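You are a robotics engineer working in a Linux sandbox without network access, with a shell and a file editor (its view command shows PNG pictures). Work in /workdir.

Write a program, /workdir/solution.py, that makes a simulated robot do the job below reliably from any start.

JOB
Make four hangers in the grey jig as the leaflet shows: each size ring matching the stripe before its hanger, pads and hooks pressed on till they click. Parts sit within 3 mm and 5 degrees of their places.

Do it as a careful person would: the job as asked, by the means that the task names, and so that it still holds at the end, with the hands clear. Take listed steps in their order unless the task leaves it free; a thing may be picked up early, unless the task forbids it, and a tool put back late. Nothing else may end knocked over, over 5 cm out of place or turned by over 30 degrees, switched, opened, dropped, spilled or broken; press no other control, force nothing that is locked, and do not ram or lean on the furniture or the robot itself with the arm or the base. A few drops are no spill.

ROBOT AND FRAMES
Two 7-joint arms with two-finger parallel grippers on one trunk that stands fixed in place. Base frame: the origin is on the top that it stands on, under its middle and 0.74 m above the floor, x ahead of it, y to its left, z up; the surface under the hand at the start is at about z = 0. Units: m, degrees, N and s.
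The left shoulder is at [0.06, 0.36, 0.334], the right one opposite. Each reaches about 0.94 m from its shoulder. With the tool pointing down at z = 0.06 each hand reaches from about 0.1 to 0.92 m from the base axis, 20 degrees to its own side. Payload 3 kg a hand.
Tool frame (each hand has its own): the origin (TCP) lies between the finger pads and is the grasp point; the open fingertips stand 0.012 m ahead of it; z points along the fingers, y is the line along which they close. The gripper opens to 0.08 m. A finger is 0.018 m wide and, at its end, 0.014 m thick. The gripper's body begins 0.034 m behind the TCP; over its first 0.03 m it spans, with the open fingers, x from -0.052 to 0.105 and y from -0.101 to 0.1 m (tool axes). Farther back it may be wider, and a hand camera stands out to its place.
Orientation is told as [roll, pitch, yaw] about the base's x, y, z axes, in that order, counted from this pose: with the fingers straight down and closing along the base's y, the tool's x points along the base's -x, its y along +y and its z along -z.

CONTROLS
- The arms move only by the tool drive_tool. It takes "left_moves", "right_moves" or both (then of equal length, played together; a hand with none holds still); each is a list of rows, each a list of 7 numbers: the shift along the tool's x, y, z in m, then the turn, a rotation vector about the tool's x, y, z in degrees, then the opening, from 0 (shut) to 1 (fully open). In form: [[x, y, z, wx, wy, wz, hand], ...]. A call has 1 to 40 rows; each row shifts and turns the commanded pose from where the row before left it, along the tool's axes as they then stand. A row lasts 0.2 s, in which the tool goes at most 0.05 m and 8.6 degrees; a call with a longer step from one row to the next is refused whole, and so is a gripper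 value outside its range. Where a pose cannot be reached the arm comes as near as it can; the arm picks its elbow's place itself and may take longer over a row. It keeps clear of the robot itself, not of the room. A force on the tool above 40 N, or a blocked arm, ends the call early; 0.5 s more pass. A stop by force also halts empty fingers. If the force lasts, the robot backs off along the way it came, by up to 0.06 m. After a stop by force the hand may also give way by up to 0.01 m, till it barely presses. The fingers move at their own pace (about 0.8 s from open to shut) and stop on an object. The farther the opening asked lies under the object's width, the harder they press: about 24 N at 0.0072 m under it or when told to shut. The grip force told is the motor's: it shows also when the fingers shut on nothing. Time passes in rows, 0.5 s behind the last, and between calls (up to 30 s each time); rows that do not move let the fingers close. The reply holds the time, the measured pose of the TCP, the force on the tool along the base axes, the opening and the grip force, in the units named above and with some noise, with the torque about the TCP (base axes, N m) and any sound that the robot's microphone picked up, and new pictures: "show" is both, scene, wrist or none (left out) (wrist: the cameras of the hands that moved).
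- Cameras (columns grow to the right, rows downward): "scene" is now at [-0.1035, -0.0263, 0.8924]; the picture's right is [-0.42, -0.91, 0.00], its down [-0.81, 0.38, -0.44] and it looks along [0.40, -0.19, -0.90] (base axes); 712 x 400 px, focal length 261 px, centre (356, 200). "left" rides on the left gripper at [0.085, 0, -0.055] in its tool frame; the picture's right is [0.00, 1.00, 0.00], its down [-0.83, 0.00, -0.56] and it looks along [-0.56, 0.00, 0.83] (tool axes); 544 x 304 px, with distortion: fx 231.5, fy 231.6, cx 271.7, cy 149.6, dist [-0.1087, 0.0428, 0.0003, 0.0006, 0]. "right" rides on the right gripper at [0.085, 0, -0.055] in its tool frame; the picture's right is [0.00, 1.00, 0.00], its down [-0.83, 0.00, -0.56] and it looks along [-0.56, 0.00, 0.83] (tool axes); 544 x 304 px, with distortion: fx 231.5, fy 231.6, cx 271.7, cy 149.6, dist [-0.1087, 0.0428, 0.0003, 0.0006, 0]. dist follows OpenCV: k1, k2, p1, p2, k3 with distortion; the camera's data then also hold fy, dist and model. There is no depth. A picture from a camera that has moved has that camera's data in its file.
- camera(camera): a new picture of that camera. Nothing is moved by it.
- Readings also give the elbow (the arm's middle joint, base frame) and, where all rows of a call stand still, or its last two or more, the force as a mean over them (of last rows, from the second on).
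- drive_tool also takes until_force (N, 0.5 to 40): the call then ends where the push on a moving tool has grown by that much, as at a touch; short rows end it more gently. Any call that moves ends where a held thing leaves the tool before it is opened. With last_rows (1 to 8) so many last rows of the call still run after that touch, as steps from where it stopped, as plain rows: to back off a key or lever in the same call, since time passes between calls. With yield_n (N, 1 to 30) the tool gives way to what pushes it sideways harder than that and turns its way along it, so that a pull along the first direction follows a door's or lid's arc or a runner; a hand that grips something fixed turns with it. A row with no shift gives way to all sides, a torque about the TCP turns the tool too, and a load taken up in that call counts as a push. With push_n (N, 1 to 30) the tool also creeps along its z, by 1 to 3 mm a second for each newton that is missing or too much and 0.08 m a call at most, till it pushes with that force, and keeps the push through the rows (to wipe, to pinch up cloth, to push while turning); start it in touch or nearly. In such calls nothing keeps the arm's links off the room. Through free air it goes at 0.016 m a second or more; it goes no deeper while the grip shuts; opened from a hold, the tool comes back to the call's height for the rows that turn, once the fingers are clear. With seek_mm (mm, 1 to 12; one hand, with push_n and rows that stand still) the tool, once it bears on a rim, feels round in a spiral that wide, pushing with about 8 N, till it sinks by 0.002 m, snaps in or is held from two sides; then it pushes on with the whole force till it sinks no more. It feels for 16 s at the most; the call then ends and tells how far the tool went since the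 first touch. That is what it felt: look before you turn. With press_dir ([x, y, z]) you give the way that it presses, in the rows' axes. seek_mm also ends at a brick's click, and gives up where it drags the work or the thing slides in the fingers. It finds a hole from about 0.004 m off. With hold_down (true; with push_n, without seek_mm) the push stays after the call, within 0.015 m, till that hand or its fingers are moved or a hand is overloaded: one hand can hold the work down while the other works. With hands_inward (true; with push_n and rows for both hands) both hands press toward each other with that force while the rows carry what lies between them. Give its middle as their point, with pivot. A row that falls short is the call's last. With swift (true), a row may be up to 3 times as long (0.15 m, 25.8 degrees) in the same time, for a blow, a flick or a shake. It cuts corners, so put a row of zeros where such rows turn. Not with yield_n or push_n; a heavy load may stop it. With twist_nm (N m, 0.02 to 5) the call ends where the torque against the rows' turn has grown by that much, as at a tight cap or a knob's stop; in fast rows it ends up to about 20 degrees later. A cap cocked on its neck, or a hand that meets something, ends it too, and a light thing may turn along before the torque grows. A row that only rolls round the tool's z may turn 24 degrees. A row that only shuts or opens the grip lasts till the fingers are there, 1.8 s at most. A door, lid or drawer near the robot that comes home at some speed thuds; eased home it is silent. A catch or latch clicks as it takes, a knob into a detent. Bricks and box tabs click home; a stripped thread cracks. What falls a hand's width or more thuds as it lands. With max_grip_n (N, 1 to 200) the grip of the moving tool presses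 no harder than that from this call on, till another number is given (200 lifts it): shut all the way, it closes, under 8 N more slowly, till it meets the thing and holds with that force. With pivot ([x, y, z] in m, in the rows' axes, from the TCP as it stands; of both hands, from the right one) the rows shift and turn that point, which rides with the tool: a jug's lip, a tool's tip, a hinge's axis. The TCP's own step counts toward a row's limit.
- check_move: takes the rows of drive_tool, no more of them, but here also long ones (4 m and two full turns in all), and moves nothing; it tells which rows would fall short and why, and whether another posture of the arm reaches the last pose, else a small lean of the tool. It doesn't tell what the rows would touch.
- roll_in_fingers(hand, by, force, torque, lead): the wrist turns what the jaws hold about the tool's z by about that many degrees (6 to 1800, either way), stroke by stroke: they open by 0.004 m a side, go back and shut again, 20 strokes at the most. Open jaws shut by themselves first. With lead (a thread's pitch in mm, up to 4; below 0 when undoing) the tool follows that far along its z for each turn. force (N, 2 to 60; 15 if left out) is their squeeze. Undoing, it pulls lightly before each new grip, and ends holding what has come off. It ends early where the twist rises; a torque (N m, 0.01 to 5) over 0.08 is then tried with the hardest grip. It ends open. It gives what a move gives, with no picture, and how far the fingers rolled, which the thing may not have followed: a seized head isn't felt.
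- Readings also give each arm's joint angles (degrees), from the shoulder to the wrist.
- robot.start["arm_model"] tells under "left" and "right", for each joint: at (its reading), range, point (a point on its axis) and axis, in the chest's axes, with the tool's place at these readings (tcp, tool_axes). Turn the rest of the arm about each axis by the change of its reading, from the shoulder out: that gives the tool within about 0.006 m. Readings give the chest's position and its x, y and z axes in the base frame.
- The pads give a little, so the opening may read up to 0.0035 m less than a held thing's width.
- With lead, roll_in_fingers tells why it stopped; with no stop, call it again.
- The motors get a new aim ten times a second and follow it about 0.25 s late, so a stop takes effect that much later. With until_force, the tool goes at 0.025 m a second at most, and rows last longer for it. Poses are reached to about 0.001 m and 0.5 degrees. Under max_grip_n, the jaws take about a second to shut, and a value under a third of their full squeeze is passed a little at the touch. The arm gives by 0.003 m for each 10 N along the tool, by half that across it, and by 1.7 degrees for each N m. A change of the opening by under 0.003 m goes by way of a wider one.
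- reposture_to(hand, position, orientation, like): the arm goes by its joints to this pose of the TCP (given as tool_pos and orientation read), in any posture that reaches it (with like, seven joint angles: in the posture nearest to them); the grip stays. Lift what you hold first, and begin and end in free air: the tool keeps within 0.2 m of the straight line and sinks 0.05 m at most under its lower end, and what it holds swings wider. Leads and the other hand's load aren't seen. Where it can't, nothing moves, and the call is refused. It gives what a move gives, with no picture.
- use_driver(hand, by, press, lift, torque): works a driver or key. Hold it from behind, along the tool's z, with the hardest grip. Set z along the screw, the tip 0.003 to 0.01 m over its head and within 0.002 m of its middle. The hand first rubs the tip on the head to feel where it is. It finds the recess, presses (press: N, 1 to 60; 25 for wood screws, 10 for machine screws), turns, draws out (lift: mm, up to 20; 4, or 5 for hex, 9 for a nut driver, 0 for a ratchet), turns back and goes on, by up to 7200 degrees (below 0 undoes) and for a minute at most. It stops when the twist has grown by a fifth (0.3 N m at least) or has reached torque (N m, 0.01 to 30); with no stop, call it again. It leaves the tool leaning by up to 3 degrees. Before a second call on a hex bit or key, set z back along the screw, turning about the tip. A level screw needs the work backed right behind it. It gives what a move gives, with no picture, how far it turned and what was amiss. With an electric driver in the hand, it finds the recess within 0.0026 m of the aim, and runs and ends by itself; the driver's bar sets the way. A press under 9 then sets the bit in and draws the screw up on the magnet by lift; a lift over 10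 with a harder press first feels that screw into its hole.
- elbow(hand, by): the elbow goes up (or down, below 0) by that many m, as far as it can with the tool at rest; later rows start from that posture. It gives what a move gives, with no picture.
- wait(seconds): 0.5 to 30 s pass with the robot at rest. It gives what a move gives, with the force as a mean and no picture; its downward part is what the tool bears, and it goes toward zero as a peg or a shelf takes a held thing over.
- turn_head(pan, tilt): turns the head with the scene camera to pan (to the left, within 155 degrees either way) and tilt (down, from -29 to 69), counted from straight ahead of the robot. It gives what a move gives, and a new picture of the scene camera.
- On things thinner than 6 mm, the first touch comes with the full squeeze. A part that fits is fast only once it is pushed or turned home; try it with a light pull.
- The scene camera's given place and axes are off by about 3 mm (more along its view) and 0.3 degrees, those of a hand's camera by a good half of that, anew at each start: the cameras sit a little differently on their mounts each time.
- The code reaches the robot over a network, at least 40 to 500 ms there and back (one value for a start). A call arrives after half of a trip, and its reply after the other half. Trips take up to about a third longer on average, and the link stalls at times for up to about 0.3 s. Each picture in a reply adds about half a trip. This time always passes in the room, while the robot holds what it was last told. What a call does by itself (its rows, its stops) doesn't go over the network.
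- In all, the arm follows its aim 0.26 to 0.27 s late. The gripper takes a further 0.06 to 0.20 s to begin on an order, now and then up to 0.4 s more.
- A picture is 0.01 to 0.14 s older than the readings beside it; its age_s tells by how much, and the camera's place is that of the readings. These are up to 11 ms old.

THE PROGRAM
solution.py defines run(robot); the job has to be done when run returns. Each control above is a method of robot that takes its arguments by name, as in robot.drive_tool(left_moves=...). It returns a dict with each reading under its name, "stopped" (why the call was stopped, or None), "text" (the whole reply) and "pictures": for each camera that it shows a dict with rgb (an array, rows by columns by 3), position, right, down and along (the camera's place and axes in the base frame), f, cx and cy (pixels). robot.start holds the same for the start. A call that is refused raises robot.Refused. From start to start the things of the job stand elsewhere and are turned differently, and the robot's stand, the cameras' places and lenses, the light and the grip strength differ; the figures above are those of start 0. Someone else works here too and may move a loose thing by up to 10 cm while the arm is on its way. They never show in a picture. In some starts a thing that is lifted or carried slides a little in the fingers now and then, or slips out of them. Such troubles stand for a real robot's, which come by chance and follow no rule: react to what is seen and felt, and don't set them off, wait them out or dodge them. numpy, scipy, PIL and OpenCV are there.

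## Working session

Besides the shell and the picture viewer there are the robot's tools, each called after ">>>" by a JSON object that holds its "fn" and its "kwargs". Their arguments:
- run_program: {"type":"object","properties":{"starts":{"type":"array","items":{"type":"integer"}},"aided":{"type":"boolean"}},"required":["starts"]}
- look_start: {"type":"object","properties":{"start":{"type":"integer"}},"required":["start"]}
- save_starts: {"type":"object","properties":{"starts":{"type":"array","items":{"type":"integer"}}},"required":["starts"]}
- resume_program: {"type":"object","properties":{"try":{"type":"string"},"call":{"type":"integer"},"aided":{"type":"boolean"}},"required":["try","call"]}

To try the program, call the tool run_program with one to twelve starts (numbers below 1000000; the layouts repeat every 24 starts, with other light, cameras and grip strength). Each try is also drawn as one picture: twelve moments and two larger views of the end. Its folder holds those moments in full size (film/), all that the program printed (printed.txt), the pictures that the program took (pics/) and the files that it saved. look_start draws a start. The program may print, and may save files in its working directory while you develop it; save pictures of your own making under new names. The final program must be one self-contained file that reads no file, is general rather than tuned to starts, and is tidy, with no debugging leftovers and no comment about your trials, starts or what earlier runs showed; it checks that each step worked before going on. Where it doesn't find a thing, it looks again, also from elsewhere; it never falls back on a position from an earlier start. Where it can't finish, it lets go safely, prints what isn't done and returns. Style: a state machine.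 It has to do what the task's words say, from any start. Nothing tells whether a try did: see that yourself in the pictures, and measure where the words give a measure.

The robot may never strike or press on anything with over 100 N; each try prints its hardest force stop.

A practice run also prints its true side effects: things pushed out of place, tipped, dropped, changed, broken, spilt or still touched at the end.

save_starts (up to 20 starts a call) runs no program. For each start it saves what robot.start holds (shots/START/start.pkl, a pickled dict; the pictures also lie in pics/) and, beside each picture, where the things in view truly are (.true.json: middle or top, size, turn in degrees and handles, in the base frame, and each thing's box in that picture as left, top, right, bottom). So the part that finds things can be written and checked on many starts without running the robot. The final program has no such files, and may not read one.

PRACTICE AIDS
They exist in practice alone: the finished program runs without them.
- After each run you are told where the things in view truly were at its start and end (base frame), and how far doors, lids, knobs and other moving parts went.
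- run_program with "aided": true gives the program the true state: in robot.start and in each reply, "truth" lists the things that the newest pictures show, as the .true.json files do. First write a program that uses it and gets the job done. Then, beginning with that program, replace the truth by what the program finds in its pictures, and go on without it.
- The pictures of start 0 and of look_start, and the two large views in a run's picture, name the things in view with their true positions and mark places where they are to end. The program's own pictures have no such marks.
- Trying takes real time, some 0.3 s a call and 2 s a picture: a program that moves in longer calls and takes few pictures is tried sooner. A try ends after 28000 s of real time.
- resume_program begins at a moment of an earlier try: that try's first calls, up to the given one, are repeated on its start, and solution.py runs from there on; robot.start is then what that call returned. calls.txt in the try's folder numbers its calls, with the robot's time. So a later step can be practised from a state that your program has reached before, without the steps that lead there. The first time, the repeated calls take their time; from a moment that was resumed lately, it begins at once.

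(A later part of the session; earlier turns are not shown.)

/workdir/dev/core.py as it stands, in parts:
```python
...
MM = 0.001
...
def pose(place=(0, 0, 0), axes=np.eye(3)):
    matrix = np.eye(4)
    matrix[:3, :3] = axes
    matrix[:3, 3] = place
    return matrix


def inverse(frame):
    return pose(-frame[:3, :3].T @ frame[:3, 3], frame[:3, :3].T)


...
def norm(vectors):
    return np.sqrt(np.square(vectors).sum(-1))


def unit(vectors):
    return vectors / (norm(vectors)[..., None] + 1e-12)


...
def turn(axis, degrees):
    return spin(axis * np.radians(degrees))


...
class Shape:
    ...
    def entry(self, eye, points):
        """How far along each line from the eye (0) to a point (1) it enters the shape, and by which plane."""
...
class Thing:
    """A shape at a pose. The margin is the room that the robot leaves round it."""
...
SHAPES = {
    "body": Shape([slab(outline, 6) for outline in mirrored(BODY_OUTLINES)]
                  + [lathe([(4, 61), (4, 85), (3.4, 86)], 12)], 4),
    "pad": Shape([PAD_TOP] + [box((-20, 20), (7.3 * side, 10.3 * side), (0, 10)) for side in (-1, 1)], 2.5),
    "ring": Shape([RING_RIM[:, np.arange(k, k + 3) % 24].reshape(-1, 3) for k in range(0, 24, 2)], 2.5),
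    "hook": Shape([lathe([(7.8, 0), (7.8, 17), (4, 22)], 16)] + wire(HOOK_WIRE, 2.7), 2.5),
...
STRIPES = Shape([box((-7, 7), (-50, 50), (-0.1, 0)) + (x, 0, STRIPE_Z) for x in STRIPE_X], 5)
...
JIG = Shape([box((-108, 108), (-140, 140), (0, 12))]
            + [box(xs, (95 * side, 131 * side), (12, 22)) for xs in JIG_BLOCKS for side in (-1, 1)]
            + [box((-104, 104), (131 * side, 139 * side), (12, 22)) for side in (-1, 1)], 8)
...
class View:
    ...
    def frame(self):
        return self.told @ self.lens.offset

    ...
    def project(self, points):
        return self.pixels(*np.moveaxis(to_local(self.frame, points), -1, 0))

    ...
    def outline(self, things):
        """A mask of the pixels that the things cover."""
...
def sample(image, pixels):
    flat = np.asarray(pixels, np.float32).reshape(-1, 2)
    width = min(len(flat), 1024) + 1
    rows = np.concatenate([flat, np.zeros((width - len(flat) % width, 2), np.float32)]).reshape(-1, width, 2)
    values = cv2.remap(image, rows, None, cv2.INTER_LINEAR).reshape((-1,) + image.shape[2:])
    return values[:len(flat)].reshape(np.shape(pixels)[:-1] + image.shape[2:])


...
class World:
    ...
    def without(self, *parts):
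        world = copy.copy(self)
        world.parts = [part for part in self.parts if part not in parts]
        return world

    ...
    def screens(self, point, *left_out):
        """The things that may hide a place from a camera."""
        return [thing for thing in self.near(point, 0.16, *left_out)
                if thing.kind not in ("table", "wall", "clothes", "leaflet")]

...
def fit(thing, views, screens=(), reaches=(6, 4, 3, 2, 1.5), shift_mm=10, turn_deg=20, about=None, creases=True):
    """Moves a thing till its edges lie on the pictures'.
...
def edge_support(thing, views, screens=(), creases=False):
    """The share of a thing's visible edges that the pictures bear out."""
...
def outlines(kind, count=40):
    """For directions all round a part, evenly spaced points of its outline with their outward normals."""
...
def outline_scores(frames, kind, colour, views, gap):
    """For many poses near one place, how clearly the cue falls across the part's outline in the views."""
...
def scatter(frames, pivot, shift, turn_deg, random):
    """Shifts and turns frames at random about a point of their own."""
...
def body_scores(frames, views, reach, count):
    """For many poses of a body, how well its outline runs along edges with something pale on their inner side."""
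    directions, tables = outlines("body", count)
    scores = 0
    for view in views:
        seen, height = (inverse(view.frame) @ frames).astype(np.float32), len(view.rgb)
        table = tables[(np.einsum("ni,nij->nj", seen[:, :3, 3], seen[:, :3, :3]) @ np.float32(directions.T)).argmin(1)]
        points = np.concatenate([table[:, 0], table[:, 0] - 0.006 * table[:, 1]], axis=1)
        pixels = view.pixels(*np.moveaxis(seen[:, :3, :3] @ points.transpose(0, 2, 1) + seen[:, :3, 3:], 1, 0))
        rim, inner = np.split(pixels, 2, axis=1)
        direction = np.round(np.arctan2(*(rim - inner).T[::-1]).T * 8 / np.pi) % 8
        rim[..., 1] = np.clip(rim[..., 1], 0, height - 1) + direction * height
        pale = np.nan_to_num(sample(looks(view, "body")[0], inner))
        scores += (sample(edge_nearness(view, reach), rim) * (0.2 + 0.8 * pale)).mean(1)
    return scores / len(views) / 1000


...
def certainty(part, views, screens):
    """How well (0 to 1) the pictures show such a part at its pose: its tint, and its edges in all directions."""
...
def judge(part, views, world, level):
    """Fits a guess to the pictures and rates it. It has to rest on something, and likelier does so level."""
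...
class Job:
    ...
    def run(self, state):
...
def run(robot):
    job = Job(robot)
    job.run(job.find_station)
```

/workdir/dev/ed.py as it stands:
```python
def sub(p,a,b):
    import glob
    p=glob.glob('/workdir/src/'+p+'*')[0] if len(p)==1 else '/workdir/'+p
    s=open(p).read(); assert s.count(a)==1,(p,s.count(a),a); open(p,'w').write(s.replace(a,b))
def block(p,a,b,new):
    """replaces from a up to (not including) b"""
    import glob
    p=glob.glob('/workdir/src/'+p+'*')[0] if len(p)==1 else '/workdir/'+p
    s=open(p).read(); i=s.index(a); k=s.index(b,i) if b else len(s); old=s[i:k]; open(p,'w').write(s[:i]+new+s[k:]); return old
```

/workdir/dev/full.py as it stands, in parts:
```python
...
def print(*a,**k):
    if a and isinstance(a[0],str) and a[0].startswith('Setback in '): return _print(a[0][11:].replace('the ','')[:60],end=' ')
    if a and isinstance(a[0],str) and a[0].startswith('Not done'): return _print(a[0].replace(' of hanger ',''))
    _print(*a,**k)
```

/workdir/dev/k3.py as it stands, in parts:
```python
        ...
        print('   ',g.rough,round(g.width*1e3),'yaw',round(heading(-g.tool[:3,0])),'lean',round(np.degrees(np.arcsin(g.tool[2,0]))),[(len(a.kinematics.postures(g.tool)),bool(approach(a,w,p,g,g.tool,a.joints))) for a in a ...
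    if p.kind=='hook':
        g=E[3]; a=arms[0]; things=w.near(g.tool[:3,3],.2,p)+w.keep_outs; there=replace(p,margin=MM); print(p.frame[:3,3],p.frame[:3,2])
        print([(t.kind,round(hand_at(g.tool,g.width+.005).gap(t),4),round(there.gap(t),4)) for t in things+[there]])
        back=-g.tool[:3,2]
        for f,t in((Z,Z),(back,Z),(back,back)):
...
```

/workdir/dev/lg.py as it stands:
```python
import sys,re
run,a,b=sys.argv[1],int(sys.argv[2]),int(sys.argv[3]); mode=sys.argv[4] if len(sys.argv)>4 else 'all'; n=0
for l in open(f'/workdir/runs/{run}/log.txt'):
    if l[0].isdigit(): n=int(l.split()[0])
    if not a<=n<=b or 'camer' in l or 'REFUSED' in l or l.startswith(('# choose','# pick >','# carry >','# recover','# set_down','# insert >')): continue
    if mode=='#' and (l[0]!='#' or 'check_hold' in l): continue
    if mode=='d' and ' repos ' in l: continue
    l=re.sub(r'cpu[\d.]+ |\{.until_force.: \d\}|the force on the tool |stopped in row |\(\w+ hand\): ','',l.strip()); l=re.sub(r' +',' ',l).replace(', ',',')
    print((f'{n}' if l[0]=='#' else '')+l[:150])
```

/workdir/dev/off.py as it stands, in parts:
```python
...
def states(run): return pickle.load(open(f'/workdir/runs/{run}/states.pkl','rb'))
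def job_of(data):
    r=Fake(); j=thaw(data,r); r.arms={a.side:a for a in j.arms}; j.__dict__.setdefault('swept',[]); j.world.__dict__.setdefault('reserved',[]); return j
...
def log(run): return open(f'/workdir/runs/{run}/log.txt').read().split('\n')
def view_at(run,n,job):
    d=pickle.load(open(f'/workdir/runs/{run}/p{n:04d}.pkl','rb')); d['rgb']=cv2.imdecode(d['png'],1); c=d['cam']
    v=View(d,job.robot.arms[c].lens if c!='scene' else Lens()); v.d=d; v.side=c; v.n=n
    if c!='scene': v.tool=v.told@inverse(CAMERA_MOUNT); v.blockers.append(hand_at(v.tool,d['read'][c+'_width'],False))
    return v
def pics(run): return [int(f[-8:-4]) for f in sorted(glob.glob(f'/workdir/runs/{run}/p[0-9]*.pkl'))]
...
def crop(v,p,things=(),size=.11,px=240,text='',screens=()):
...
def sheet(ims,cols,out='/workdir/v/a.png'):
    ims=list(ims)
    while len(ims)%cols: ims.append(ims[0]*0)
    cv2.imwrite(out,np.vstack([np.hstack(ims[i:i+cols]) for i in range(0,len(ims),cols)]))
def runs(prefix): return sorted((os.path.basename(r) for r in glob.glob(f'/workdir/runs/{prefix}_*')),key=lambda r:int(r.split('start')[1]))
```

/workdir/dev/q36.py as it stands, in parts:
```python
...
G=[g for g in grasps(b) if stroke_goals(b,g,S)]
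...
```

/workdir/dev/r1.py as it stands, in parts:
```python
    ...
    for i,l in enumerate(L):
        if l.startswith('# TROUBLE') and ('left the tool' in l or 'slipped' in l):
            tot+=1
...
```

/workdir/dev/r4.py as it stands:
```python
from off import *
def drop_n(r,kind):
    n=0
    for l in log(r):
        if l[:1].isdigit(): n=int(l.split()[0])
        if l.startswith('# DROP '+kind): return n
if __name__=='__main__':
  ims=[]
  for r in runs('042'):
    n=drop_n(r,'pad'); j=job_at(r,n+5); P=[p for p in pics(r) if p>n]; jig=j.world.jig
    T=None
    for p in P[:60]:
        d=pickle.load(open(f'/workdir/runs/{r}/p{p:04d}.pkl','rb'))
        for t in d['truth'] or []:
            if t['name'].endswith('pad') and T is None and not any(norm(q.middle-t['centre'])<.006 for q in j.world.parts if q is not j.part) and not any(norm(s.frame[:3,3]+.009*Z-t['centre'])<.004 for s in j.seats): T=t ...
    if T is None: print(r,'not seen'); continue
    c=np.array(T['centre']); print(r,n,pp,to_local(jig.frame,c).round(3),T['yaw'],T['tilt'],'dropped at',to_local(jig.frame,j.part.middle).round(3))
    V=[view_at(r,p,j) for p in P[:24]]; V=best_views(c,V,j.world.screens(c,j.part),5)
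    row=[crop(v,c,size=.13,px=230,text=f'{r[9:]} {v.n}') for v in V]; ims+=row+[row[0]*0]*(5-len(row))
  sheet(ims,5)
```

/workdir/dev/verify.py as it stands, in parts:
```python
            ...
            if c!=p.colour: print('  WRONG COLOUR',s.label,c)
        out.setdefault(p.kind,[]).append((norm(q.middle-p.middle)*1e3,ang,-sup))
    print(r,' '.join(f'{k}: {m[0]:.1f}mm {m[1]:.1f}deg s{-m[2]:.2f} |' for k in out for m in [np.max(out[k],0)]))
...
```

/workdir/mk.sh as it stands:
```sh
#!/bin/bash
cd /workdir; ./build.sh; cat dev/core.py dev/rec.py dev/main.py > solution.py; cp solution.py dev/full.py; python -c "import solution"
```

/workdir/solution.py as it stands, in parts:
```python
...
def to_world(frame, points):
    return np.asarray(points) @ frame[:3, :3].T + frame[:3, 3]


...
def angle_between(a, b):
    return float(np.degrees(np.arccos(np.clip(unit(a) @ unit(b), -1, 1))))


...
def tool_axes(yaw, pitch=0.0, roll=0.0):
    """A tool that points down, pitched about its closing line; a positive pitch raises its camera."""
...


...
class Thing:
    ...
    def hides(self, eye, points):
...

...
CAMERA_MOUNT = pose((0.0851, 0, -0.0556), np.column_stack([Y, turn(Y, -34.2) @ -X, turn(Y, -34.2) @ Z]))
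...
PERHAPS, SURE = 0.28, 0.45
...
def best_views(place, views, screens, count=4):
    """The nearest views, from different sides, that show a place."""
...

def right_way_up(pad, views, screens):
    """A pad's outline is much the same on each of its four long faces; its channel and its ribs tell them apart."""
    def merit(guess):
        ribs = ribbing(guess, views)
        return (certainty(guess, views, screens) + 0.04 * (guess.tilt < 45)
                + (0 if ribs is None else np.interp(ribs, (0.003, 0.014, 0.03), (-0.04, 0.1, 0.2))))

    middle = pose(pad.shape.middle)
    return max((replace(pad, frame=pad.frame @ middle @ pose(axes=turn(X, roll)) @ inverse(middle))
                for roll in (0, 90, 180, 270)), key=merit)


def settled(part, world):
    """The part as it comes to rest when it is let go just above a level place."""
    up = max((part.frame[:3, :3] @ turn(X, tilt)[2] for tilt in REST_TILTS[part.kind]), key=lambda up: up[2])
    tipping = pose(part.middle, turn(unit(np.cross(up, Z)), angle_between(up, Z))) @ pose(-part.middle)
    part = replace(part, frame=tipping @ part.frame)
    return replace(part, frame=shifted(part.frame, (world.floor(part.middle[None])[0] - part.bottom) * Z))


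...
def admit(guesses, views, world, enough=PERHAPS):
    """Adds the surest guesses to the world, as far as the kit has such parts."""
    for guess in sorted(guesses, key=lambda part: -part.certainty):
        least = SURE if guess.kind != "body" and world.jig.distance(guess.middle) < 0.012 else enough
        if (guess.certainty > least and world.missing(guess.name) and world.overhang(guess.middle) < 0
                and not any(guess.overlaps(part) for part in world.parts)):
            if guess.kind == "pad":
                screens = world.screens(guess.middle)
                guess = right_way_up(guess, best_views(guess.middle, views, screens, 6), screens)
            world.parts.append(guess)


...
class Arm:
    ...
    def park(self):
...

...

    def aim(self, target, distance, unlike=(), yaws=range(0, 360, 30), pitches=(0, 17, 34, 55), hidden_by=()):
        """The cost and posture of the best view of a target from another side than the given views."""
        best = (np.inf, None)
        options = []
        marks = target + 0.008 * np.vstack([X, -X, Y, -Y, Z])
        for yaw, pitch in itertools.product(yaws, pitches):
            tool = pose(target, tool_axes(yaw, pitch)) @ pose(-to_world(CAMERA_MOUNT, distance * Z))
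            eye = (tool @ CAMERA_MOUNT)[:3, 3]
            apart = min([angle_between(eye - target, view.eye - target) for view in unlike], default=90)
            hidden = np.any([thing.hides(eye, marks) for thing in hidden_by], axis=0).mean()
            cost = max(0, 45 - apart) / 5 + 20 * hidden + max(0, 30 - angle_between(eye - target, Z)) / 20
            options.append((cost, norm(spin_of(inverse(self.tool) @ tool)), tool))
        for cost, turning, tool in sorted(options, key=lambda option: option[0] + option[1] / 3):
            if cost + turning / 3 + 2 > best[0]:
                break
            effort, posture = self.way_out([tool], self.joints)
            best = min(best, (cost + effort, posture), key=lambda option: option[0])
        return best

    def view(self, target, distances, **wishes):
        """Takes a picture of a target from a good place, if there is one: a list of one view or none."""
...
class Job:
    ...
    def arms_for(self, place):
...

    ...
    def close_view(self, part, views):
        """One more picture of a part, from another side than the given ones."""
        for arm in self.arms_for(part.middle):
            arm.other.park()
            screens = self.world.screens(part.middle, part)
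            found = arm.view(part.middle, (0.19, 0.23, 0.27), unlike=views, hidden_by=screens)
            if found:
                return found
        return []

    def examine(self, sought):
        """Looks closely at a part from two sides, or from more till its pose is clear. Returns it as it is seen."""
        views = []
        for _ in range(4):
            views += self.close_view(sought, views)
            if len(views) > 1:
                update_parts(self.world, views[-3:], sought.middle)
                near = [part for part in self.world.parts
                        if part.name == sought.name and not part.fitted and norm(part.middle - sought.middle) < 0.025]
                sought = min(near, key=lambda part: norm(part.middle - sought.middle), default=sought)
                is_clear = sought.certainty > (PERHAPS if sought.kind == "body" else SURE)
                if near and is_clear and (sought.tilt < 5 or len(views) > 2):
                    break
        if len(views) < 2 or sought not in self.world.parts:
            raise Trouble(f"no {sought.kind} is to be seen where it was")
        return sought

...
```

```bash
cd /workdir; cat src/e_view.py src/g_fit.py
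```

```text
# ---------------------------------------------------------------------------------------------------- pictures

OPPONENTS = np.array([(1, 0), (-0.5, 0.866), (-0.5, -0.866)], np.float32)
HUES = {"yellow": 50, "red": 0, "green": 132, "blue": -143}


@dataclass
class Lens:
    """What is learnt about one camera: how it really sits on its mount, its colour cast and how vivid it is."""
    offset: np.ndarray = field(default_factory=pose)
    cast: np.ndarray = field(default_factory=lambda: np.zeros(2, np.float32))
    vividness: float = 1.0


class View:
    """A picture with its camera's pose and with the robot's own parts that stand before it."""

    def __init__(self, picture, lens, blockers=()):
        axes = Rotation.from_matrix(np.column_stack([picture[k] for k in ("right", "down", "along")])).as_matrix()
        self.told = pose(picture["position"], axes)
        self.lens, self.blockers = lens, list(blockers)
        self.focus = float(picture["f"]), float(picture.get("fy", picture["f"]))
        self.centre = float(picture["cx"]), float(picture["cy"])
        self.distortion = [float(value) for value in picture.get("dist", np.zeros(5))]
        self.rgb = np.asarray(picture["rgb"])
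        self.smooth = cv2.GaussianBlur(np.float32(self.rgb), (0, 0), 0.7)

    @property
    def frame(self):
        return self.told @ self.lens.offset

    @property
    def eye(self):
        return self.frame[:3, 3]

    def project(self, points):
        return self.pixels(*np.moveaxis(to_local(self.frame, points), -1, 0))

    def pixels(self, right, down, along):
        along = np.maximum(along, 1e-3)
        x, y = np.clip(right / along, -4, 4), np.clip(down / along, -4, 4)
        k1, k2, p1, p2, k3 = self.distortion
        r2 = x * x + y * y
        stretch = 1 + r2 * (k1 + r2 * (k2 + r2 * k3)) + 2 * (p2 * x + p1 * y)
        return np.stack([(x * stretch + p2 * r2) * self.focus[0] + self.centre[0],
                         (y * stretch + p1 * r2) * self.focus[1] + self.centre[1]], axis=-1)

    def outline(self, things):
        """A mask of the pixels that the things cover."""
        mask = np.zeros(self.rgb.shape[:2], np.uint8)
        for thing in things:
            for piece in thing.shape.pieces:
                corners = to_world(thing.frame, piece)
                if to_local(self.frame, corners)[:, 2].max() > 0.02:
                    pixels = np.round(self.project(corners) * 16).astype(np.int32)
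                    cv2.fillConvexPoly(mask, cv2.convexHull(pixels), 1, shift=4)
        return mask

    @cached_property
    def free(self):
        free = 1 - cv2.dilate(self.outline(self.blockers), np.ones((7, 7), np.uint8))
        return np.pad(free[3:-3, 3:-3], 3)

    def shows(self, points, things=()):
        """Which points lie in the picture and are hidden neither by the robot nor by one of the things."""
        shown = sample(self.free, self.project(points)) > 0
        eye, middle = self.eye, points.mean(0)
        line, spread = np.linspace(eye, middle, 16), norm(points - middle).max() + norm(middle - eye) / 30
        for thing in things:
            if thing.distance(line).min() < spread:
                shown &= ~thing.hides(eye, points + 1.5 * MM * unit(eye - points))
        return shown

    @property
    def chroma(self):
        """Two colour coordinates for each pixel (toward red, toward yellow) that do not depend on the shading."""
        return (np.log(self.smooth + 8) @ OPPONENTS - self.lens.cast) / self.lens.vividness


def sample(image, pixels):
    flat = np.asarray(pixels, np.float32).reshape(-1, 2)
    width = min(len(flat), 1024) + 1
    rows = np.concatenate([flat, np.zeros((width - len(flat) % width, 2), np.float32)]).reshape(-1, width, 2)
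    values = cv2.remap(image, rows, None, cv2.INTER_LINEAR).reshape((-1,) + image.shape[2:])
    return values[:len(flat)].reshape(np.shape(pixels)[:-1] + image.shape[2:])


def tinted(chroma, hue, least, spread=16):
    """How surely (0 to 1) a chroma has a hue and is at least that strong."""
    off = (np.degrees(np.arctan2(chroma[..., 1], chroma[..., 0])) - hue + 180) % 360 - 180
    return ramp(norm(chroma), 0.7 * least, 1.3 * least) * ramp(abs(off), 1.4 * spread, 0.6 * spread)


def ramp(values, none, full):
    return np.clip((values - none) / (full - none), 0, 1).astype(np.float32)


# ------------------------------------------------------------------------------------ fitting shapes to pictures

@dataclass
class Edges:
    """Points on a thing's visible edges: in its own frame, and in a picture with their outward normals.

    Lower edges melt into the thing's shadow, so their lengths count for less.
    """
    points: np.ndarray
    pixels: np.ndarray
    normals: np.ndarray
    lengths: np.ndarray
    outer: np.ndarray


def visible_edges(view, thing, screens=(), creases=True):
    shape = thing.shape
    to_eye = unit(to_local(thing.frame, view.eye) - shape.edge)
    front_a, front_b = (shape.face_a * to_eye).sum(1) > 0, (shape.face_b * to_eye).sum(1) > 0
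    outer = front_a != front_b
    sharp = (shape.face_a * shape.face_b).sum(1) < 0.65
    chosen = np.flatnonzero(outer | (front_a & sharp & creases))
    places = to_world(thing.frame, shape.edge[chosen])
    outward = unit(shape.face_a + shape.face_b)[chosen] @ thing.frame[:3, :3].T
    pixels = view.project(places)
    along = view.project(places + MM * shape.tangent[chosen] @ thing.frame[:3, :3].T) - pixels
    normals = unit(along[:, ::-1] * (1, -1))
    normals *= np.where(((view.project(places + MM * outward) - pixels) * normals).sum(1) < 0, -1, 1)[:, None]
    shown = view.shows(places + 0.3 * MM * outward, [thing, *screens])
    lengths = norm(along) * shape.length[chosen] / MM * np.where(outward[:, 2] < -0.5, 0.35, 1)
    return Edges(shape.edge[chosen][shown], pixels[shown], normals[shown], lengths[shown], outer[chosen][shown])


def find_edges(view, edges, reach):
    """For each edge point, how far out along its normal the picture's edge lies (px) and how clear that is (0 to 1)."""
    offsets = np.arange(-reach - 1, reach + 1.1, 0.5)
    lines = edges.pixels[:, None] + offsets[:, None] * edges.normals[:, None]
    sideways = edges.normals[:, None, ::-1] * (1, -1)
    left, middle, right = (sample(view.smooth, lines + side * sideways) for side in (-1, 0, 1))
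    profile = (left + middle + right) / 3
    step = norm(profile[:, 2:] - profile[:, :-2]) + 1e-6
    slant = norm(right - left)[:, 1:-1] / 2 / step
    contrast = step / (norm(profile[:, 1:-1]) + 40)
    clear = contrast ** 2 / (contrast ** 2 + 0.02 ** 2) / (1 + (slant / 0.45) ** 4)
    before, here, after = step[:, :-2], step[:, 1:-1], step[:, 2:]
    peaks = np.where((here >= before) & (here > after), clear[:, 1:-1], 0)
    merit = peaks * contrast[:, 1:-1] ** 0.3 * np.exp(-(offsets[2:-2] / reach) ** 2)
    best = (np.arange(len(merit)), merit.argmax(1))
    between = (after - before)[best] / np.maximum(2 * (2 * here - before - after)[best], 1e-6)
    return offsets[2:-2][best[1]] + 0.5 * np.clip(between, -0.5, 0.5), peaks[best]


def fit(thing, views, screens=(), reaches=(6, 4, 3, 2, 1.5), shift_mm=10, turn_deg=20, about=None, creases=True):
    """Moves a thing till its edges lie on the pictures'.

    Edges are sought within each reach (mm) in turn. Shift and turn say how far the thing may be off, along and about
    the axes of the given frame; without one, of the base's axes through its middle.
    """
    start, about = thing.frame, pose(thing.middle) if about is None else about
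    pivot = about[:3, 3]
    scaled = np.kron(np.eye(2), about[:3, :3]) / np.r_[np.ones(3) * shift_mm * MM, np.radians(np.ones(3) * turn_deg)]
    stiffness = scaled @ scaled.T
    for reach_mm in reaches:
        slopes, errors, weights, scales = [np.zeros((0, 6))], [], [], []
        for view in views:
            edges = visible_edges(view, thing, screens, creases)
            if len(edges.points) > 3:
                reach = np.clip(round(reach_mm * MM * view.focus[0] / norm(thing.middle - view.eye)), 2, 14)
                offsets, clear = find_edges(view, edges, reach)
                places = to_world(thing.frame, edges.points)
                moved = view.project(places[:, None] + 1e-4 * np.eye(3)) - edges.pixels[:, None]
                slope = np.einsum("nij,nj->ni", moved, edges.normals) / 1e-4
                slopes.append(np.hstack([slope, np.cross(places - pivot, slope)]))
                errors.extend(offsets)
                weights.extend(clear * edges.lengths * np.where(edges.outer, 0.3, 0.2))
                scales.extend([reach / 3] * len(offsets))
        slopes = np.vstack(slopes)
        drift = np.r_[pivot - about[:3, 3], spin_of(thing.frame[:3, :3] @ start[:3, :3].T)]
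        change = np.zeros(6)
        for width in (4, 2, 1, 1):
            misfit = (errors - slopes @ change) / np.multiply(scales, width)
            weighted = slopes.T * (weights / (1 + misfit ** 2) ** 2)
            change = np.linalg.solve(weighted @ slopes + stiffness, weighted @ errors - stiffness @ drift)
        thing.frame = pose(pivot + change[:3], spin(change[3:])) @ shifted(thing.frame, -pivot)
        pivot = pivot + change[:3]


def edge_support(thing, views, screens=(), creases=False):
    """The share of a thing's visible edges that the pictures bear out."""
    found, total = 0.0, 10.0
    for view in views:
        edges = visible_edges(view, thing, screens, creases)
        if len(edges.points):
            offsets, clear = find_edges(view, edges, 2)
            found += edges.lengths @ (clear * np.exp(-(offsets / 1.2) ** 2))
            total += edges.lengths.sum()
    return found / total
```

```bash
cd /workdir/dev; export OMP_NUM_THREADS=1 OPENBLAS_NUM_THREADS=1; cat > r6.py <<'E'
from off import *
ims=[]
for r,N in (('042_start134',1428),('038_start115',788),('038_start116',670),('038_start112',721)):
    S=states(r); P=pics(r)
    for (n0,a,_),(n,b,d) in zip(S,S[1:]):
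        if a=='inspect' and b=='plan' and n==N:
            j=job_of(d); h=j.part; V=[view_at(r,p,j) for p in P if n0<p<=n][-2:]
            for v in V:
                t=f'{r[9:]} {v.n} face {abs(unit(v.eye-h.middle)@h.frame[:3,1]):.2f}'
                ims+=[crop(v,h.middle,px=200,text=t),crop(v,h.middle,[h],px=200)]
sheet(ims,4)
E
python r6.py
```

```text
(no output)
```

View /workdir/v/a.png

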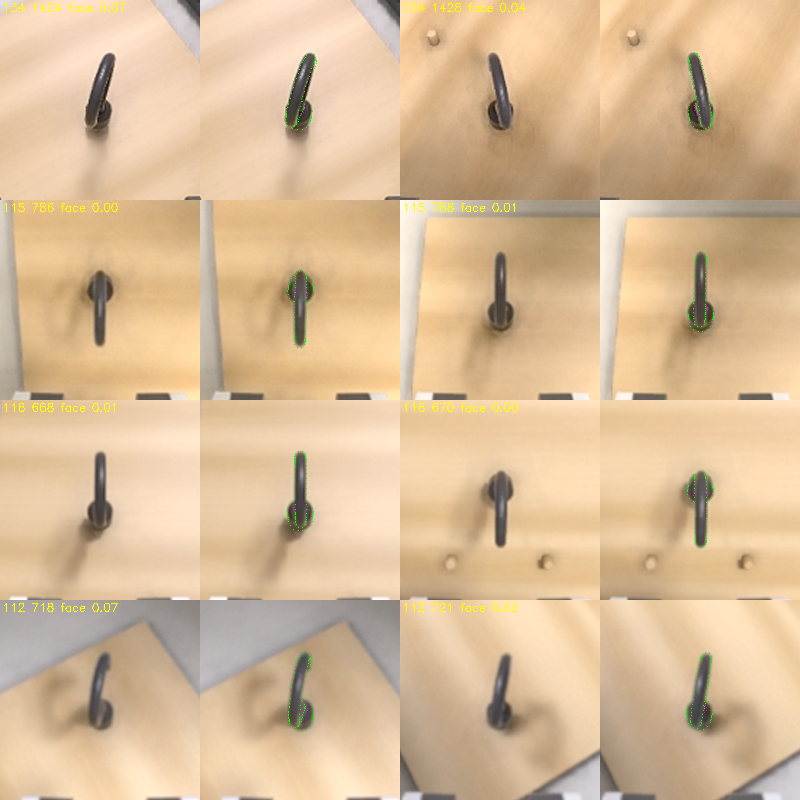

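```bash
cd /workdir/dev; export OMP_NUM_THREADS=1 OPENBLAS_NUM_THREADS=1; cat > r7.py <<'E'
from off import *
rows=[]
for r in runs('038')+runs('036')+['042_start134']:
    try: S=states(r); P=pics(r)
    except: continue
    for (n0,a,_),(n,b,d) in zip(S,S[1:]):
        if a=='inspect' and b=='plan':
            j=job_of(d); h=j.part
            if h.kind!='hook': continue
            if (r,n)==('042_start134',1428): h.frame=h.frame@pose(axes=turn(Z,180))
            V=[view_at(r,p,j) for p in P if n0<p<=n][-3:]; w=j.world.without(h); scr=w.screens(h.middle)
            tw=[judge(replace(h,frame=h.frame@pose(axes=turn(Z,y))),V,w,h.tilt<.1) for y in(0,180)]
            for v in V:
                f=abs(unit(v.eye-h.middle)@h.frame[:3,1])
                # worst case: the pose was fitted the wrong way round
                b=tw[1]; fr=np.array([b.frame@pose(axes=turn(Z,180)),b.frame])
                c=[certainty(replace(h,frame=x),[v],scr) for x in fr]; o=outline_scores(fr,'hook','',[v],.002)
                rows.append((f,c[0]-c[1],o[0]-o[1],h.tilt))
R=np.array(rows)
for a,b in((0,.1),(.1,.2),(.2,.3),(.3,.4),(.4,.6),(.6,1)):
    m=R[(R[:,0]>=a)&(R[:,0]<b)]; print(a,b,len(m),'cert',np.sort(m[:,1])[:3],np.median(m[:,1]).round(2),'outline',np.sort(m[:,2])[:3],np.median(m[:,2]).round(2))
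E
timeout 570 python r7.py
```

```text
0 0.1 35 cert [-0.08  -0.071 -0.06 ] 0.0 outline [-0.097 -0.072 -0.058] 0.03
0.1 0.2 29 cert [-0.016 -0.01   0.011] 0.08 outline [-0.011  0.047  0.047] 0.19
0.2 0.3 38 cert [0.022 0.025 0.027] 0.15 outline [-0.034  0.015  0.017] 0.13
0.3 0.4 23 cert [0.095 0.112 0.128] 0.19 outline [0.017 0.024 0.035] 0.11
0.4 0.6 32 cert [0.039 0.052 0.106] 0.19 outline [0.016 0.02  0.021] 0.13
0.6 1 31 cert [0.053 0.092 0.093] 0.16 outline [0.009 0.017 0.029] 0.14
```

```bash
cd /workdir/dev; export OMP_NUM_THREADS=1 OPENBLAS_NUM_THREADS=1; python - <<'E'
from ed import *
sub('i','''def settled(part, world):''','''def right_way_round(hook, views, screens):
    """Which way a hook's tip points shows only in views of its flat side."""
    views = [view for view in views if faces(view.eye, hook)]
    return max((replace(hook, frame=hook.frame @ pose(axes=turn(Z, yaw))) for yaw in (0, 180)),
               key=lambda guess: certainty(guess, views, screens))


def settled(part, world):''')
sub('i','''def right_way_up(''','''def faces(eye, part):
    """Whether a part shows its form to an eye: a hook does not when it is seen edge-on."""
    return part.kind != "hook" or abs(unit(eye - part.middle) @ part.frame[:3, 1]) > 0.3


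def right_way_up(''')
sub('i','''            if guess.kind == "pad":
                screens = world.screens(guess.middle)
                guess = right_way_up(guess, best_views(guess.middle, views, screens, 6), screens)
''','''            if guess.kind in ("pad", "hook"):
                screens, orient = world.screens(guess.middle), right_way_up if guess.kind == "pad" else right_way_round
                guess = orient(guess, best_views(guess.middle, views, screens, 6), screens)
''')
sub('m','''    def aim(self, target, distance, unlike=(), yaws=range(0, 360, 30), pitches=(0, 17, 34, 55), hidden_by=()):
        """The cost and posture of the best view of a target from another side than the given views."""
        best = (np.inf, None)
        options = []
        marks = target + 0.008 * np.vstack([X, -X, Y, -Y, Z])
        for yaw, pitch in itertools.product(yaws, pitches):
            tool = pose(target, tool_axes(yaw, pitch)) @ pose(-to_world(CAMERA_MOUNT, distance * Z))
            eye = (tool @ CAMERA_MOUNT)[:3, 3]
            apart = min([angle_between(eye - target, view.eye - target) for view in unlike], default=90)
            hidden = np.any([thing.hides(eye, marks) for thing in hidden_by], axis=0).mean()
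            cost = max(0, 45 - apart) / 5 + 20 * hidden + max(0, 30 - angle_between(eye - target, Z)) / 20
''','''    def aim(self, target, distance, yaws=range(0, 360, 30), pitches=(0, 17, 34, 55), drawback=lambda eye: 0):
        """The cost and posture of the best view of a target, counting in a drawback of each place for the camera."""
        best = (np.inf, None)
        options = []
        for yaw, pitch in itertools.product(yaws, pitches):
            tool = pose(target, tool_axes(yaw, pitch)) @ pose(-to_world(CAMERA_MOUNT, distance * Z))
            eye = (tool @ CAMERA_MOUNT)[:3, 3]
            cost = drawback(eye) + max(0, 30 - angle_between(eye - target, Z)) / 20
''')
sub('z','''        for arm in self.arms_for(part.middle):
            arm.other.park()
            screens = self.world.screens(part.middle, part)
            found = arm.view(part.middle, (0.19, 0.23, 0.27), unlike=views, hidden_by=screens)
''','''        def drawback(eye):
            apart = min([angle_between(eye - target, view.eye - target) for view in views], default=90)
            hidden = np.any([thing.hides(eye, marks) for thing in screens], axis=0).mean()
            edge_on = not any(faces(place, part) for place in [eye] + [view.eye for view in views[-2:]])
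            return max(0, 45 - apart) / 5 + 20 * hidden + 6 * edge_on

        target, screens = part.middle, self.world.screens(part.middle, part)
        marks = target + 0.008 * np.vstack([X, -X, Y, -Y, Z])
        for arm in self.arms_for(target):
            arm.other.park()
            found = arm.view(target, (0.19, 0.23, 0.27), drawback=drawback)
''')
sub('z','''                is_clear = sought.certainty > (PERHAPS if sought.kind == "body" else SURE)
''','''                is_clear = (sought.certainty > (PERHAPS if sought.kind == "body" else SURE)
                            and any(faces(view.eye, sought) for view in views[-3:]))
''')
sub('dev/verify.py','''        out.setdefault(''','''        if p.kind=='hook':
            W=[v for v in V if faces(v.eye,p)]; c=[certainty(replace(q,frame=q.frame@pose(axes=turn(Z,y))),W,scr) for y in(0,180)]
            if c[0]-c[1]<.02: print('  HOOK DIRECTION?',s.label,len(W),np.round(c,2))
        out.setdefault(''')
E
cd /workdir; ./mk.sh; cat src_041/[a-z]_*.py > solution.py; cd dev
for s in 120 134 125 130; do echo == $s; python lg.py 042_start$s 240 700 '#' | grep "inspect\|TROUBLE" | sed 's/# TROUBLE//;s/is to be seen where it was//;s/the fingers did not close on the pad as planned/NOCLOSE/;s/# inspect > plan//' | awk '{m=$0; sub(/.*TRUE d\[/,"",m); split(m,a," "); if (a[1]*a[1]+a[2]*a[2]>9 || $0 ~ /NOCLOSE|home/) print}' | sed 's/TRUE d//' | cut -c1-115 | head -11; done
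```

```text
== 120
253 carry the pad slipped out of the fingers pad[ 0.397 -0.082 0.105] yaw90 tilt0 c0.61 [ 21.7 21.9 -65.6] yaw-90 t
265 inspect no pad  pad[ 0.397 -0.082 0.02 ] yaw90 tilt0 c0.61 [-15.3 -3.1 7.5] yaw-83 tilt92
316 inspect no pad  pad[ 0.336 -0.282 0.036] yaw-1 tilt116 c0.34 [-141.5 -37. -26.9] yaw60 tilt0
326 inspect no pad  pad[ 0.281 -0.281 0.036] yaw0 tilt130 c0.33 [-87.2 -38. -26.7] yaw60 tilt0
335 pad[ 0.336 -0.28 0.037] yaw180 tilt10 c0.38 [-142. -39.4 -28. ] yaw60 tilt0
343 pick NOCLOSE pad[ 0.336 -0.28 0.037] yaw180 tilt10 c0.38 [-142. -39.4 -28. ] yaw60 tilt0
355 inspect no pad  pad[ 0.336 -0.28 0.037] yaw180 tilt10 c0.38 [-142. -39.4 -28. ] yaw60 tilt0
456 pad[ 0.433 -0.546 0.016] yaw71 tilt0 c0.57 [-14. 286. 22.5] yaw-89 tilt0
467 carry stopped the held thing left the tool; the commanded pose is now the measured one pad[ 0.433 -0.546 0.016]
477 inspect no pad  pad[ 0.28 -0.65 0.008] yaw90 tilt0 c0.57 [-86. 331.1 0.5] yaw60 tilt0
484 pad[ 0.343 -0.65 0.01 ] yaw86 tilt90 c0.64 [-148.8 330.5 -1.3] yaw60 tilt0
== 134
264 carry the pad slipped out of the fingers pad[ 0.406 -0.04 0.103] yaw90 tilt0 c0.64 [ 43.4 -142.9 -89.4] yaw-1 t
277 inspect no pad  pad[ 0.406 -0.04 0.02 ] yaw90 tilt0 c0.64 [-19.6 -36.9 22.5] yaw69 tilt90
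288 inspect no pad  pad[0.349 0.075 0.034] yaw-71 tilt87 c0.33 [70.1 64.7 5.1] yaw-90 tilt0
298 inspect no pad  pad[ 0.28 -0.042 0.025] yaw-1 tilt143 c0.33 [105.6 -35. 18. ] yaw69 tilt90
306 inspect no pad  pad[ 0.335 -0.079 0.035] yaw-4 tilt12 c0.31 [51.5 1.7 7.8] yaw69 tilt90
354 pad[ 0.28 -0.08 0.035] yaw180 tilt14 c0.29 [106.2 3.4 8.2] yaw69 tilt90
362 pick NOCLOSE pad[ 0.28 -0.08 0.035] yaw180 tilt14 c0.29 [106.2 3.4 8.2] yaw69 tilt90
372 pad[ 0.279 -0.079 0.035] yaw0 tilt109 c0.33 [107.2 1.9 8.5] yaw69 tilt90
380 pick NOCLOSE pad[ 0.279 -0.079 0.035] yaw0 tilt109 c0.33 [107.2 1.9 8.5] yaw69 tilt90
389 inspect no pad  pad[ 0.279 -0.079 0.035] yaw0 tilt109 c0.33 [107.2 1.9 8.5] yaw69 tilt90
421 insert the pad of hanger 1 did not go home pad[ 0.415 -0.065 0.088] yaw93 tilt0 c0.54 [ 0.1 -0.1 1.6] yaw-87 ti
== 125
242 pad[ 0.2 -0.259 0.009] yaw-115 tilt0 c0.53 [80.1 48.1 8.5] yaw-180 tilt0
249 pick the pad is not where it was pad[ 0.2 -0.259 0.009] yaw-115 tilt0 c0.53 [80.1 48.1 8.5] yaw-180 tilt0
258 pad[ 0.202 -0.26 0.013] yaw65 tilt22 c0.53 [ 48.3 -78.4 4.5] yaw-3 tilt0
266 pick the right hand met something pad[ 0.202 -0.26 0.013] yaw65 tilt22 c0.53 [ 48.3 -78.4 4.5] yaw-3 tilt0
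328 pad[ 0.338 -0.384 0.017] yaw70 tilt0 c0.54 [12.5 61.1 0.5] yaw-10 tilt0
343 carry the pad slipped out of the fingers pad[0.265 0.089 0.105] yaw90 tilt0 c0.54 [ 98.2 51. -65.7] yaw90 tilt0
356 inspect no pad  pad[0.265 0.089 0.021] yaw90 tilt0 c0.54 [98.2 51. 18.5] yaw90 tilt0
364 inspect no pad  pad[0.281 0.151 0.037] yaw-173 tilt71 c0.30 [ 82.1 -11. 2.2] yaw90 tilt0
457 insert the pad of hanger 3 did not go home pad[0.306 0.147 0.052] yaw90 tilt1 c0.57 [0.3 0.7 0.1] yaw90 tilt7
546 inspect no pad  pad[ 0.35 -0.323 0.016] yaw-10 tilt0 c0.58 [10.8 68.2 0.5] yaw-42 tilt0
613 pad[ 0.202 -0.26 0.012] yaw-115 tilt24 c0.60 [104.9 200.1 26.9] yaw-90 tilt0
== 130
244 carry the pad slipped out of the fingers pad[0.335 0.022 0.104] yaw-90 tilt0 c0.66 [ 83.8 18.3 -64.8] yaw90 til
254 inspect no pad  pad[0.335 0.022 0.02 ] yaw-90 tilt0 c0.66 [ 1.8 -3.7 6.5] yaw-90 tilt19
342 pad[ 0.024 -0.526 0.008] yaw130 tilt0 c0.62 [352.2 26.5 8.5] yaw35 tilt0
455 inspect no pad  pad[0.277 0.061 0.035] yaw1 tilt123 c0.31 [ 58.6 -45.9 -14.2] yaw-90 tilt0
487 pad[ 0.443 -0.346 0.017] yaw150 tilt23 c0.50 [ 8.7 -68.7 -2.6] yaw33 tilt14
513# plan > inspect hook[ 0.361 -0.396 0.043] yaw-172 tilt0 c0.68
517 hook[ 0.361 -0.396 0.043] yaw-172 tilt0 c0.73 [-22.4 107.9 0.2] yaw135 tilt0
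615 inspect no pad  pad[ 0.278 -0.184 0.038] yaw-176 tilt20 c0.28 [85.1 24.1 0.9] yaw90 tilt0
623 inspect no pad  pad[ 0.334 -0.179 0.037] yaw180 tilt37 c0.33 [29.4 19.4 1.6] yaw90 tilt0
```

```bash
cd /workdir/dev; export OMP_NUM_THREADS=1 OPENBLAS_NUM_THREADS=1; timeout 570 python verify.py 039 041 042_start134 | sed 's/ s0\.[0-9]*//g;s/deg//g;s/mm//g' | grep -v "^039"
```

```text
  HOOK DIRECTION? hook of hanger 1 2 [0.21 0.21]
  WRONG COLOUR ring of hanger 1 yellow
  WRONG COLOUR ring of hanger 2 yellow
  WRONG COLOUR ring of hanger 3 yellow
  HOOK DIRECTION? hook of hanger 1 2 [0. 0.]
  HOOK DIRECTION? hook of hanger 2 1 [0. 0.]
  HOOK DIRECTION? hook of hanger 3 0 [0. 0.]
  HOOK DIRECTION? hook of hanger 4 1 [0. 0.]
041_start264 body: 1.0 0.4 | pad: 0.6 0.8 | ring: 0.0 0.0 | hook: 0.0 0.0 |
041_start270 body: 1.1 0.5 | pad: 2.3 2.0 | ring: 1.9 0.9 | hook: 1.1 1.9 |
041_start271 body: 0.8 0.4 | pad: 1.3 1.8 | ring: 1.3 0.5 | hook: 1.2 1.4 |
041_start272 body: 1.0 0.9 | pad: 1.7 2.1 | ring: 1.8 0.7 | hook: 1.1 2.3 |
041_start273 body: 1.3 1.1 | pad: 1.1 2.8 | ring: 1.4 0.4 | hook: 1.0 1.4 |
041_start275 body: 1.7 1.2 | pad: 1.7 3.4 | ring: 1.6 1.0 | hook: 1.2 0.8 |
041_start277 body: 1.1 0.7 | pad: 1.7 1.9 | ring: 1.5 0.5 | hook: 1.1 2.5 |
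041_start278 body: 0.8 1.0 | pad: 1.3 2.5 | ring: 1.3 0.5 | hook: 1.2 1.2 |
041_start279 body: 1.0 0.4 | pad: 1.4 2.3 | ring: 1.6 0.7 | hook: 1.8 1.4 |
041_start280 body: 1.6 0.7 | pad: 1.5 2.0 | ring: 1.7 0.6 | hook: 1.0 2.2 |
041_start282 body: 0.9 0.7 | pad: 1.3 2.2 | ring: 1.3 0.9 | hook: 1.1 1.8 |
041_start283 body: 1.7 0.9 | pad: 2.2 3.2 | ring: 1.3 0.7 | hook: 1.4 1.6 |
  HOOK DIRECTION? hook of hanger 3 2 [0.45 0.56]
042_start134 body: 1.4 1.0 | pad: 1.7 3.2 | ring: 1.0 0.5 | hook: 1.6 1.6 |
```

```bash
cd /workdir/dev; export OMP_NUM_THREADS=1 OPENBLAS_NUM_THREADS=1; cat > r8.py <<'E'
from r4 import *
TRUE={120:(.047,.075,.028),121:(-.047,-.073,.021),125:(-.049,.084,.032),127:(-.01,.073,.021),129:(-.049,.079,.034),130:(.002,.078,.027),134:(.051,-.117,.043),138:(.06,.14,.03)}
def unexplained(view,world):
    known=view.outline(world.parts)
    for shape in (JIG,STRIPES):
        ends=shape.edge[:,None]+(shape.tangent*shape.length[:,None])[:,None]*[[-.5],[.5]]
        cv2.polylines(known,np.int32(16*view.project(to_world(world.jig.frame,ends))),False,1,shift=4)
    rest=copy.copy(view); rest.free=view.free*(1-cv2.dilate(known,np.ones((5,5),np.uint8))); return rest
def case(r,kind='pad'):
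    n=drop_n(r,kind); S=states(r); i=[i for i,s in enumerate(S) if s[0]>=n and s[1]=='inspect'][0]
    j=job_of(S[i][2]); V=[view_at(r,p,j) for p in pics(r) if S[i][0]<p<=S[i+1][0]]
    k=[k for k,s in enumerate(S) if s[0]>=n and s[1]=='search']
    W=None
    if k: j2=job_of(S[k[0]][2]); W=(j2,[view_at(r,p,j2) for p in pics(r) if S[k[0]][0]<p<=S[k[0]+1][0]])
    return j,V,W
if __name__=='__main__':
  ims=[]
  for r in runs('042'):
    j,V,W=case(r); w=j.world.without(j.part); c=to_world(w.jig.frame,TRUE[int(r[9:])])
    for v in V[:4]:
        u=unexplained(v,w)
        logs=np.log(cv2.GaussianBlur(np.float32(v.rgb),(0,0),1)+30); dx,dy=cv2.Sobel(logs,-1,1,0),cv2.Sobel(logs,-1,0,1)
        e=cv2.Canny(np.int16(1000*dx),np.int16(1000*dy),100,250,L2gradient=True)*u.free
        im=v.rgb.copy(); im[u.free==0]//=3; im[e>0]=(255,255,0); u.rgb=im
        ims.append(crop(u,c,size=.17,px=160,text=r[9:]))
  sheet(ims,8)
E
python r8.py
```

```text
(no output)
```

View /workdir/v/a.png

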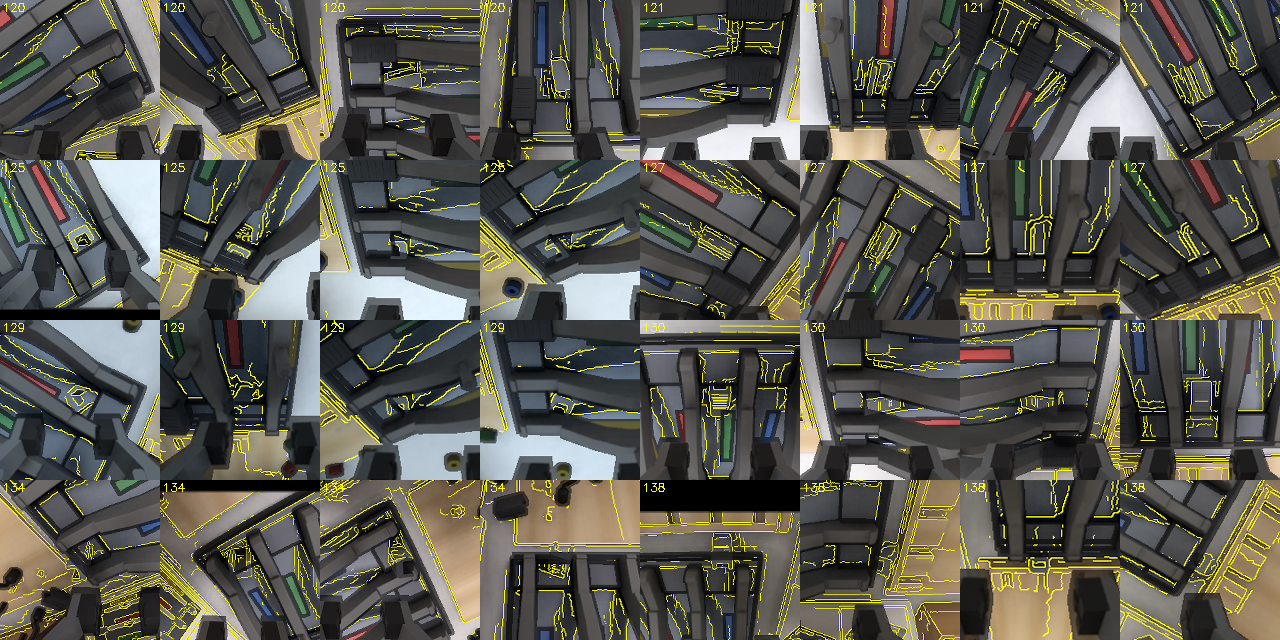

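```bash
cd /workdir/dev; export OMP_NUM_THREADS=1 OPENBLAS_NUM_THREADS=1; cat > r9.py <<'E'
from r8 import *
@lru_cache(maxsize=None)
def contours(kind,count):
    shape=SHAPES[kind]; directions=outlines(kind)[0]; tables=[]
    sharp=(shape.face_a*shape.face_b).sum(1)<.65; outward=unit(shape.face_a+shape.face_b)
    for d in directions:
        a,b=shape.face_a@d>0,shape.face_b@d>0
        rim=((a!=b)|a&sharp)&np.isinf(shape.entry(10*d,shape.edge+.3*MM*outward+1.5*MM*d)[0]*np.where(shape.entry(10*d,shape.edge+.3*MM*outward+1.5*MM*d)[0]>=1,np.inf,1))
        across=np.cross(shape.tangent[rim],d); run=np.cumsum(norm(across)*shape.length[rim])
        ch=np.searchsorted(run,(np.arange(count)+.5)/count*run[-1]); tables.append((shape.edge[rim][ch],unit(across)[ch]))
    return directions,np.array(tables,np.float32)
SH=float(os.environ.get('SH',1.4))
@lru_cache(maxsize=8)
def nearness(view,reach):
    logs=np.log(cv2.GaussianBlur(np.float32(view.rgb),(0,0),1)+30)
    dx,dy=cv2.Sobel(logs,-1,1,0),cv2.Sobel(logs,-1,0,1)
    sharp=np.hypot(dx,dy).sum(2)>SH*np.hypot(*(cv2.GaussianBlur(d,(0,0),2.5) for d in(dx,dy))).sum(2)
    plain=cv2.Canny(np.int16(1000*dx),np.int16(1000*dy),100,250,L2gradient=True)*view.free*sharp==0
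    doubled=np.arctan2(2*(dx*dy).sum(2),(dx*dx-dy*dy).sum(2))
    distances=(cv2.distanceTransform(np.uint8(plain|(np.cos(doubled-k*np.pi/4)<.85)),cv2.DIST_L2,3) for k in range(8))
    maps=(np.exp(-(d/reach)**2) for d in distances)
    return np.vstack([np.int16(1000*(near-.7*cv2.blur(near,(61,61)))*view.free) for near in maps])
@in_batches
def scores_of(frames,kind,views,reach,count):
    directions,tables=contours(kind,count); scores=0
    for view in views:
        seen,height=(inverse(view.frame)@frames).astype(np.float32),len(view.rgb)
        table=tables[(np.einsum("ni,nij->nj",seen[:,:3,3],seen[:,:3,:3])@np.float32(directions.T)).argmin(1)]
        points=np.concatenate([table[:,0],table[:,0]-.002*table[:,1]],axis=1)
        pixels=view.pixels(*np.moveaxis(seen[:,:3,:3]@points.transpose(0,2,1)+seen[:,:3,3:],1,0))
        rim,inner=np.split(pixels,2,axis=1)
        direction=np.round(np.arctan2(*(rim-inner).T[::-1]).T*8/np.pi)%8
        rim[...,1]=np.clip(rim[...,1],0,height-1)+direction*height
        scores+=sample(nearness(view,reach),rim).mean(1)
    return scores/len(views)/1000
def fallen(kind,place,reach,views,N=10):
    random,shape=np.random.default_rng(0),SHAPES[kind]; frames=[]
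    for _ in range(N):
        batch=np.tile(np.eye(4),(10000,1,1)); batch[:,:3,:3]=Rotation.random(10000,random_state=random).as_matrix()
        batch[:,:3,3]=place+random.uniform(-reach,reach,(10000,3))-batch[:,:3,:3]@shape.middle
        batch[:,2,3]=random.uniform(.004,.024,10000)-(batch[:,2,:3]@shape.corners.T).min(1)
        frames.extend(batch[np.argsort(-scores_of(batch,kind,views,5,24))[:100]])
    frames=np.array(frames); scores=scores_of(frames,kind,views,5,48)
    for keep,size in ((800,4),(400,3),(200,2.5),(100,2),(50,1.5),(30,1.2)):
        parents=frames[np.argsort(-scores)[:keep]]
        brood=scatter(np.repeat(parents,30,0),shape.middle,.5*size*MM,np.degrees(.7*size*MM/shape.radius),random); brood[::30]=parents
        scores=scores_of(brood,kind,views,size,48).reshape(-1,30)
        frames,scores=brood[30*np.arange(len(parents))+scores.argmax(1)],scores.max(1)
    o=np.argsort(-scores)[:10]; return frames[o],scores[o]
if __name__=='__main__':
  ims=[]
  for r in runs('042'):
    j,V,W=case(r); w=j.world.without(j.part); c=to_world(w.jig.frame,TRUE[int(r[9:])]); t=time.time()
    U=[unexplained(v,w) for v in V]; F,s=fallen('pad',j.part.middle,.06,U); G=[]
    for f,k in zip(F,s):
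        g=Thing('pad',SHAPES['pad'],f); scr=w.screens(g.middle); fit(g,U,scr,reaches=(3,2,1.5,1)); G.append((edge_support(g,U,scr,True),k,g))
    e,k,g=max(G,key=lambda x:x[0]); scr=w.screens(g.middle)
    print(r,f'err {norm(g.middle-c)*1e3:.1f} score {k:.2f} best {s[0]:.2f} sup {e:.2f} cert {certainty(g,U,scr):.2f} unmasked {certainty(g,V,scr):.2f} tilt {g.tilt:.0f} {time.time()-t:.0f}s',flush=True)
    ims+=[crop(v,g.middle,[g],size=.09,px=160,text=r[9:],screens=scr) for v in V[:4]]
  sheet(ims,8)
E
python r9.py
```

```text
042_start120 err 0.4 score 0.22 best 0.25 sup 0.67 cert 0.45 unmasked 0.44 tilt 92 2s
042_start121 err 5.1 score 0.27 best 0.27 sup 0.58 cert 0.35 unmasked 0.37 tilt 160 2s
042_start125 err 0.2 score 0.23 best 0.23 sup 0.61 cert 0.43 unmasked 0.44 tilt 91 2s
042_start127 err 4.5 score 0.35 best 0.35 sup 0.60 cert 0.36 unmasked 0.37 tilt 101 2s
042_start129 err 1.0 score 0.21 best 0.21 sup 0.53 cert 0.40 unmasked 0.39 tilt 112 2s
042_start130 err 1.8 score 0.30 best 0.32 sup 0.73 cert 0.43 unmasked 0.43 tilt 20 2s
042_start134 err 0.7 score 0.19 best 0.23 sup 0.59 cert 0.45 unmasked 0.47 tilt 90 2s
042_start138 err 90.2 score 0.19 best 0.22 sup 0.39 cert 0.04 unmasked 0.04 tilt 116 2s
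```

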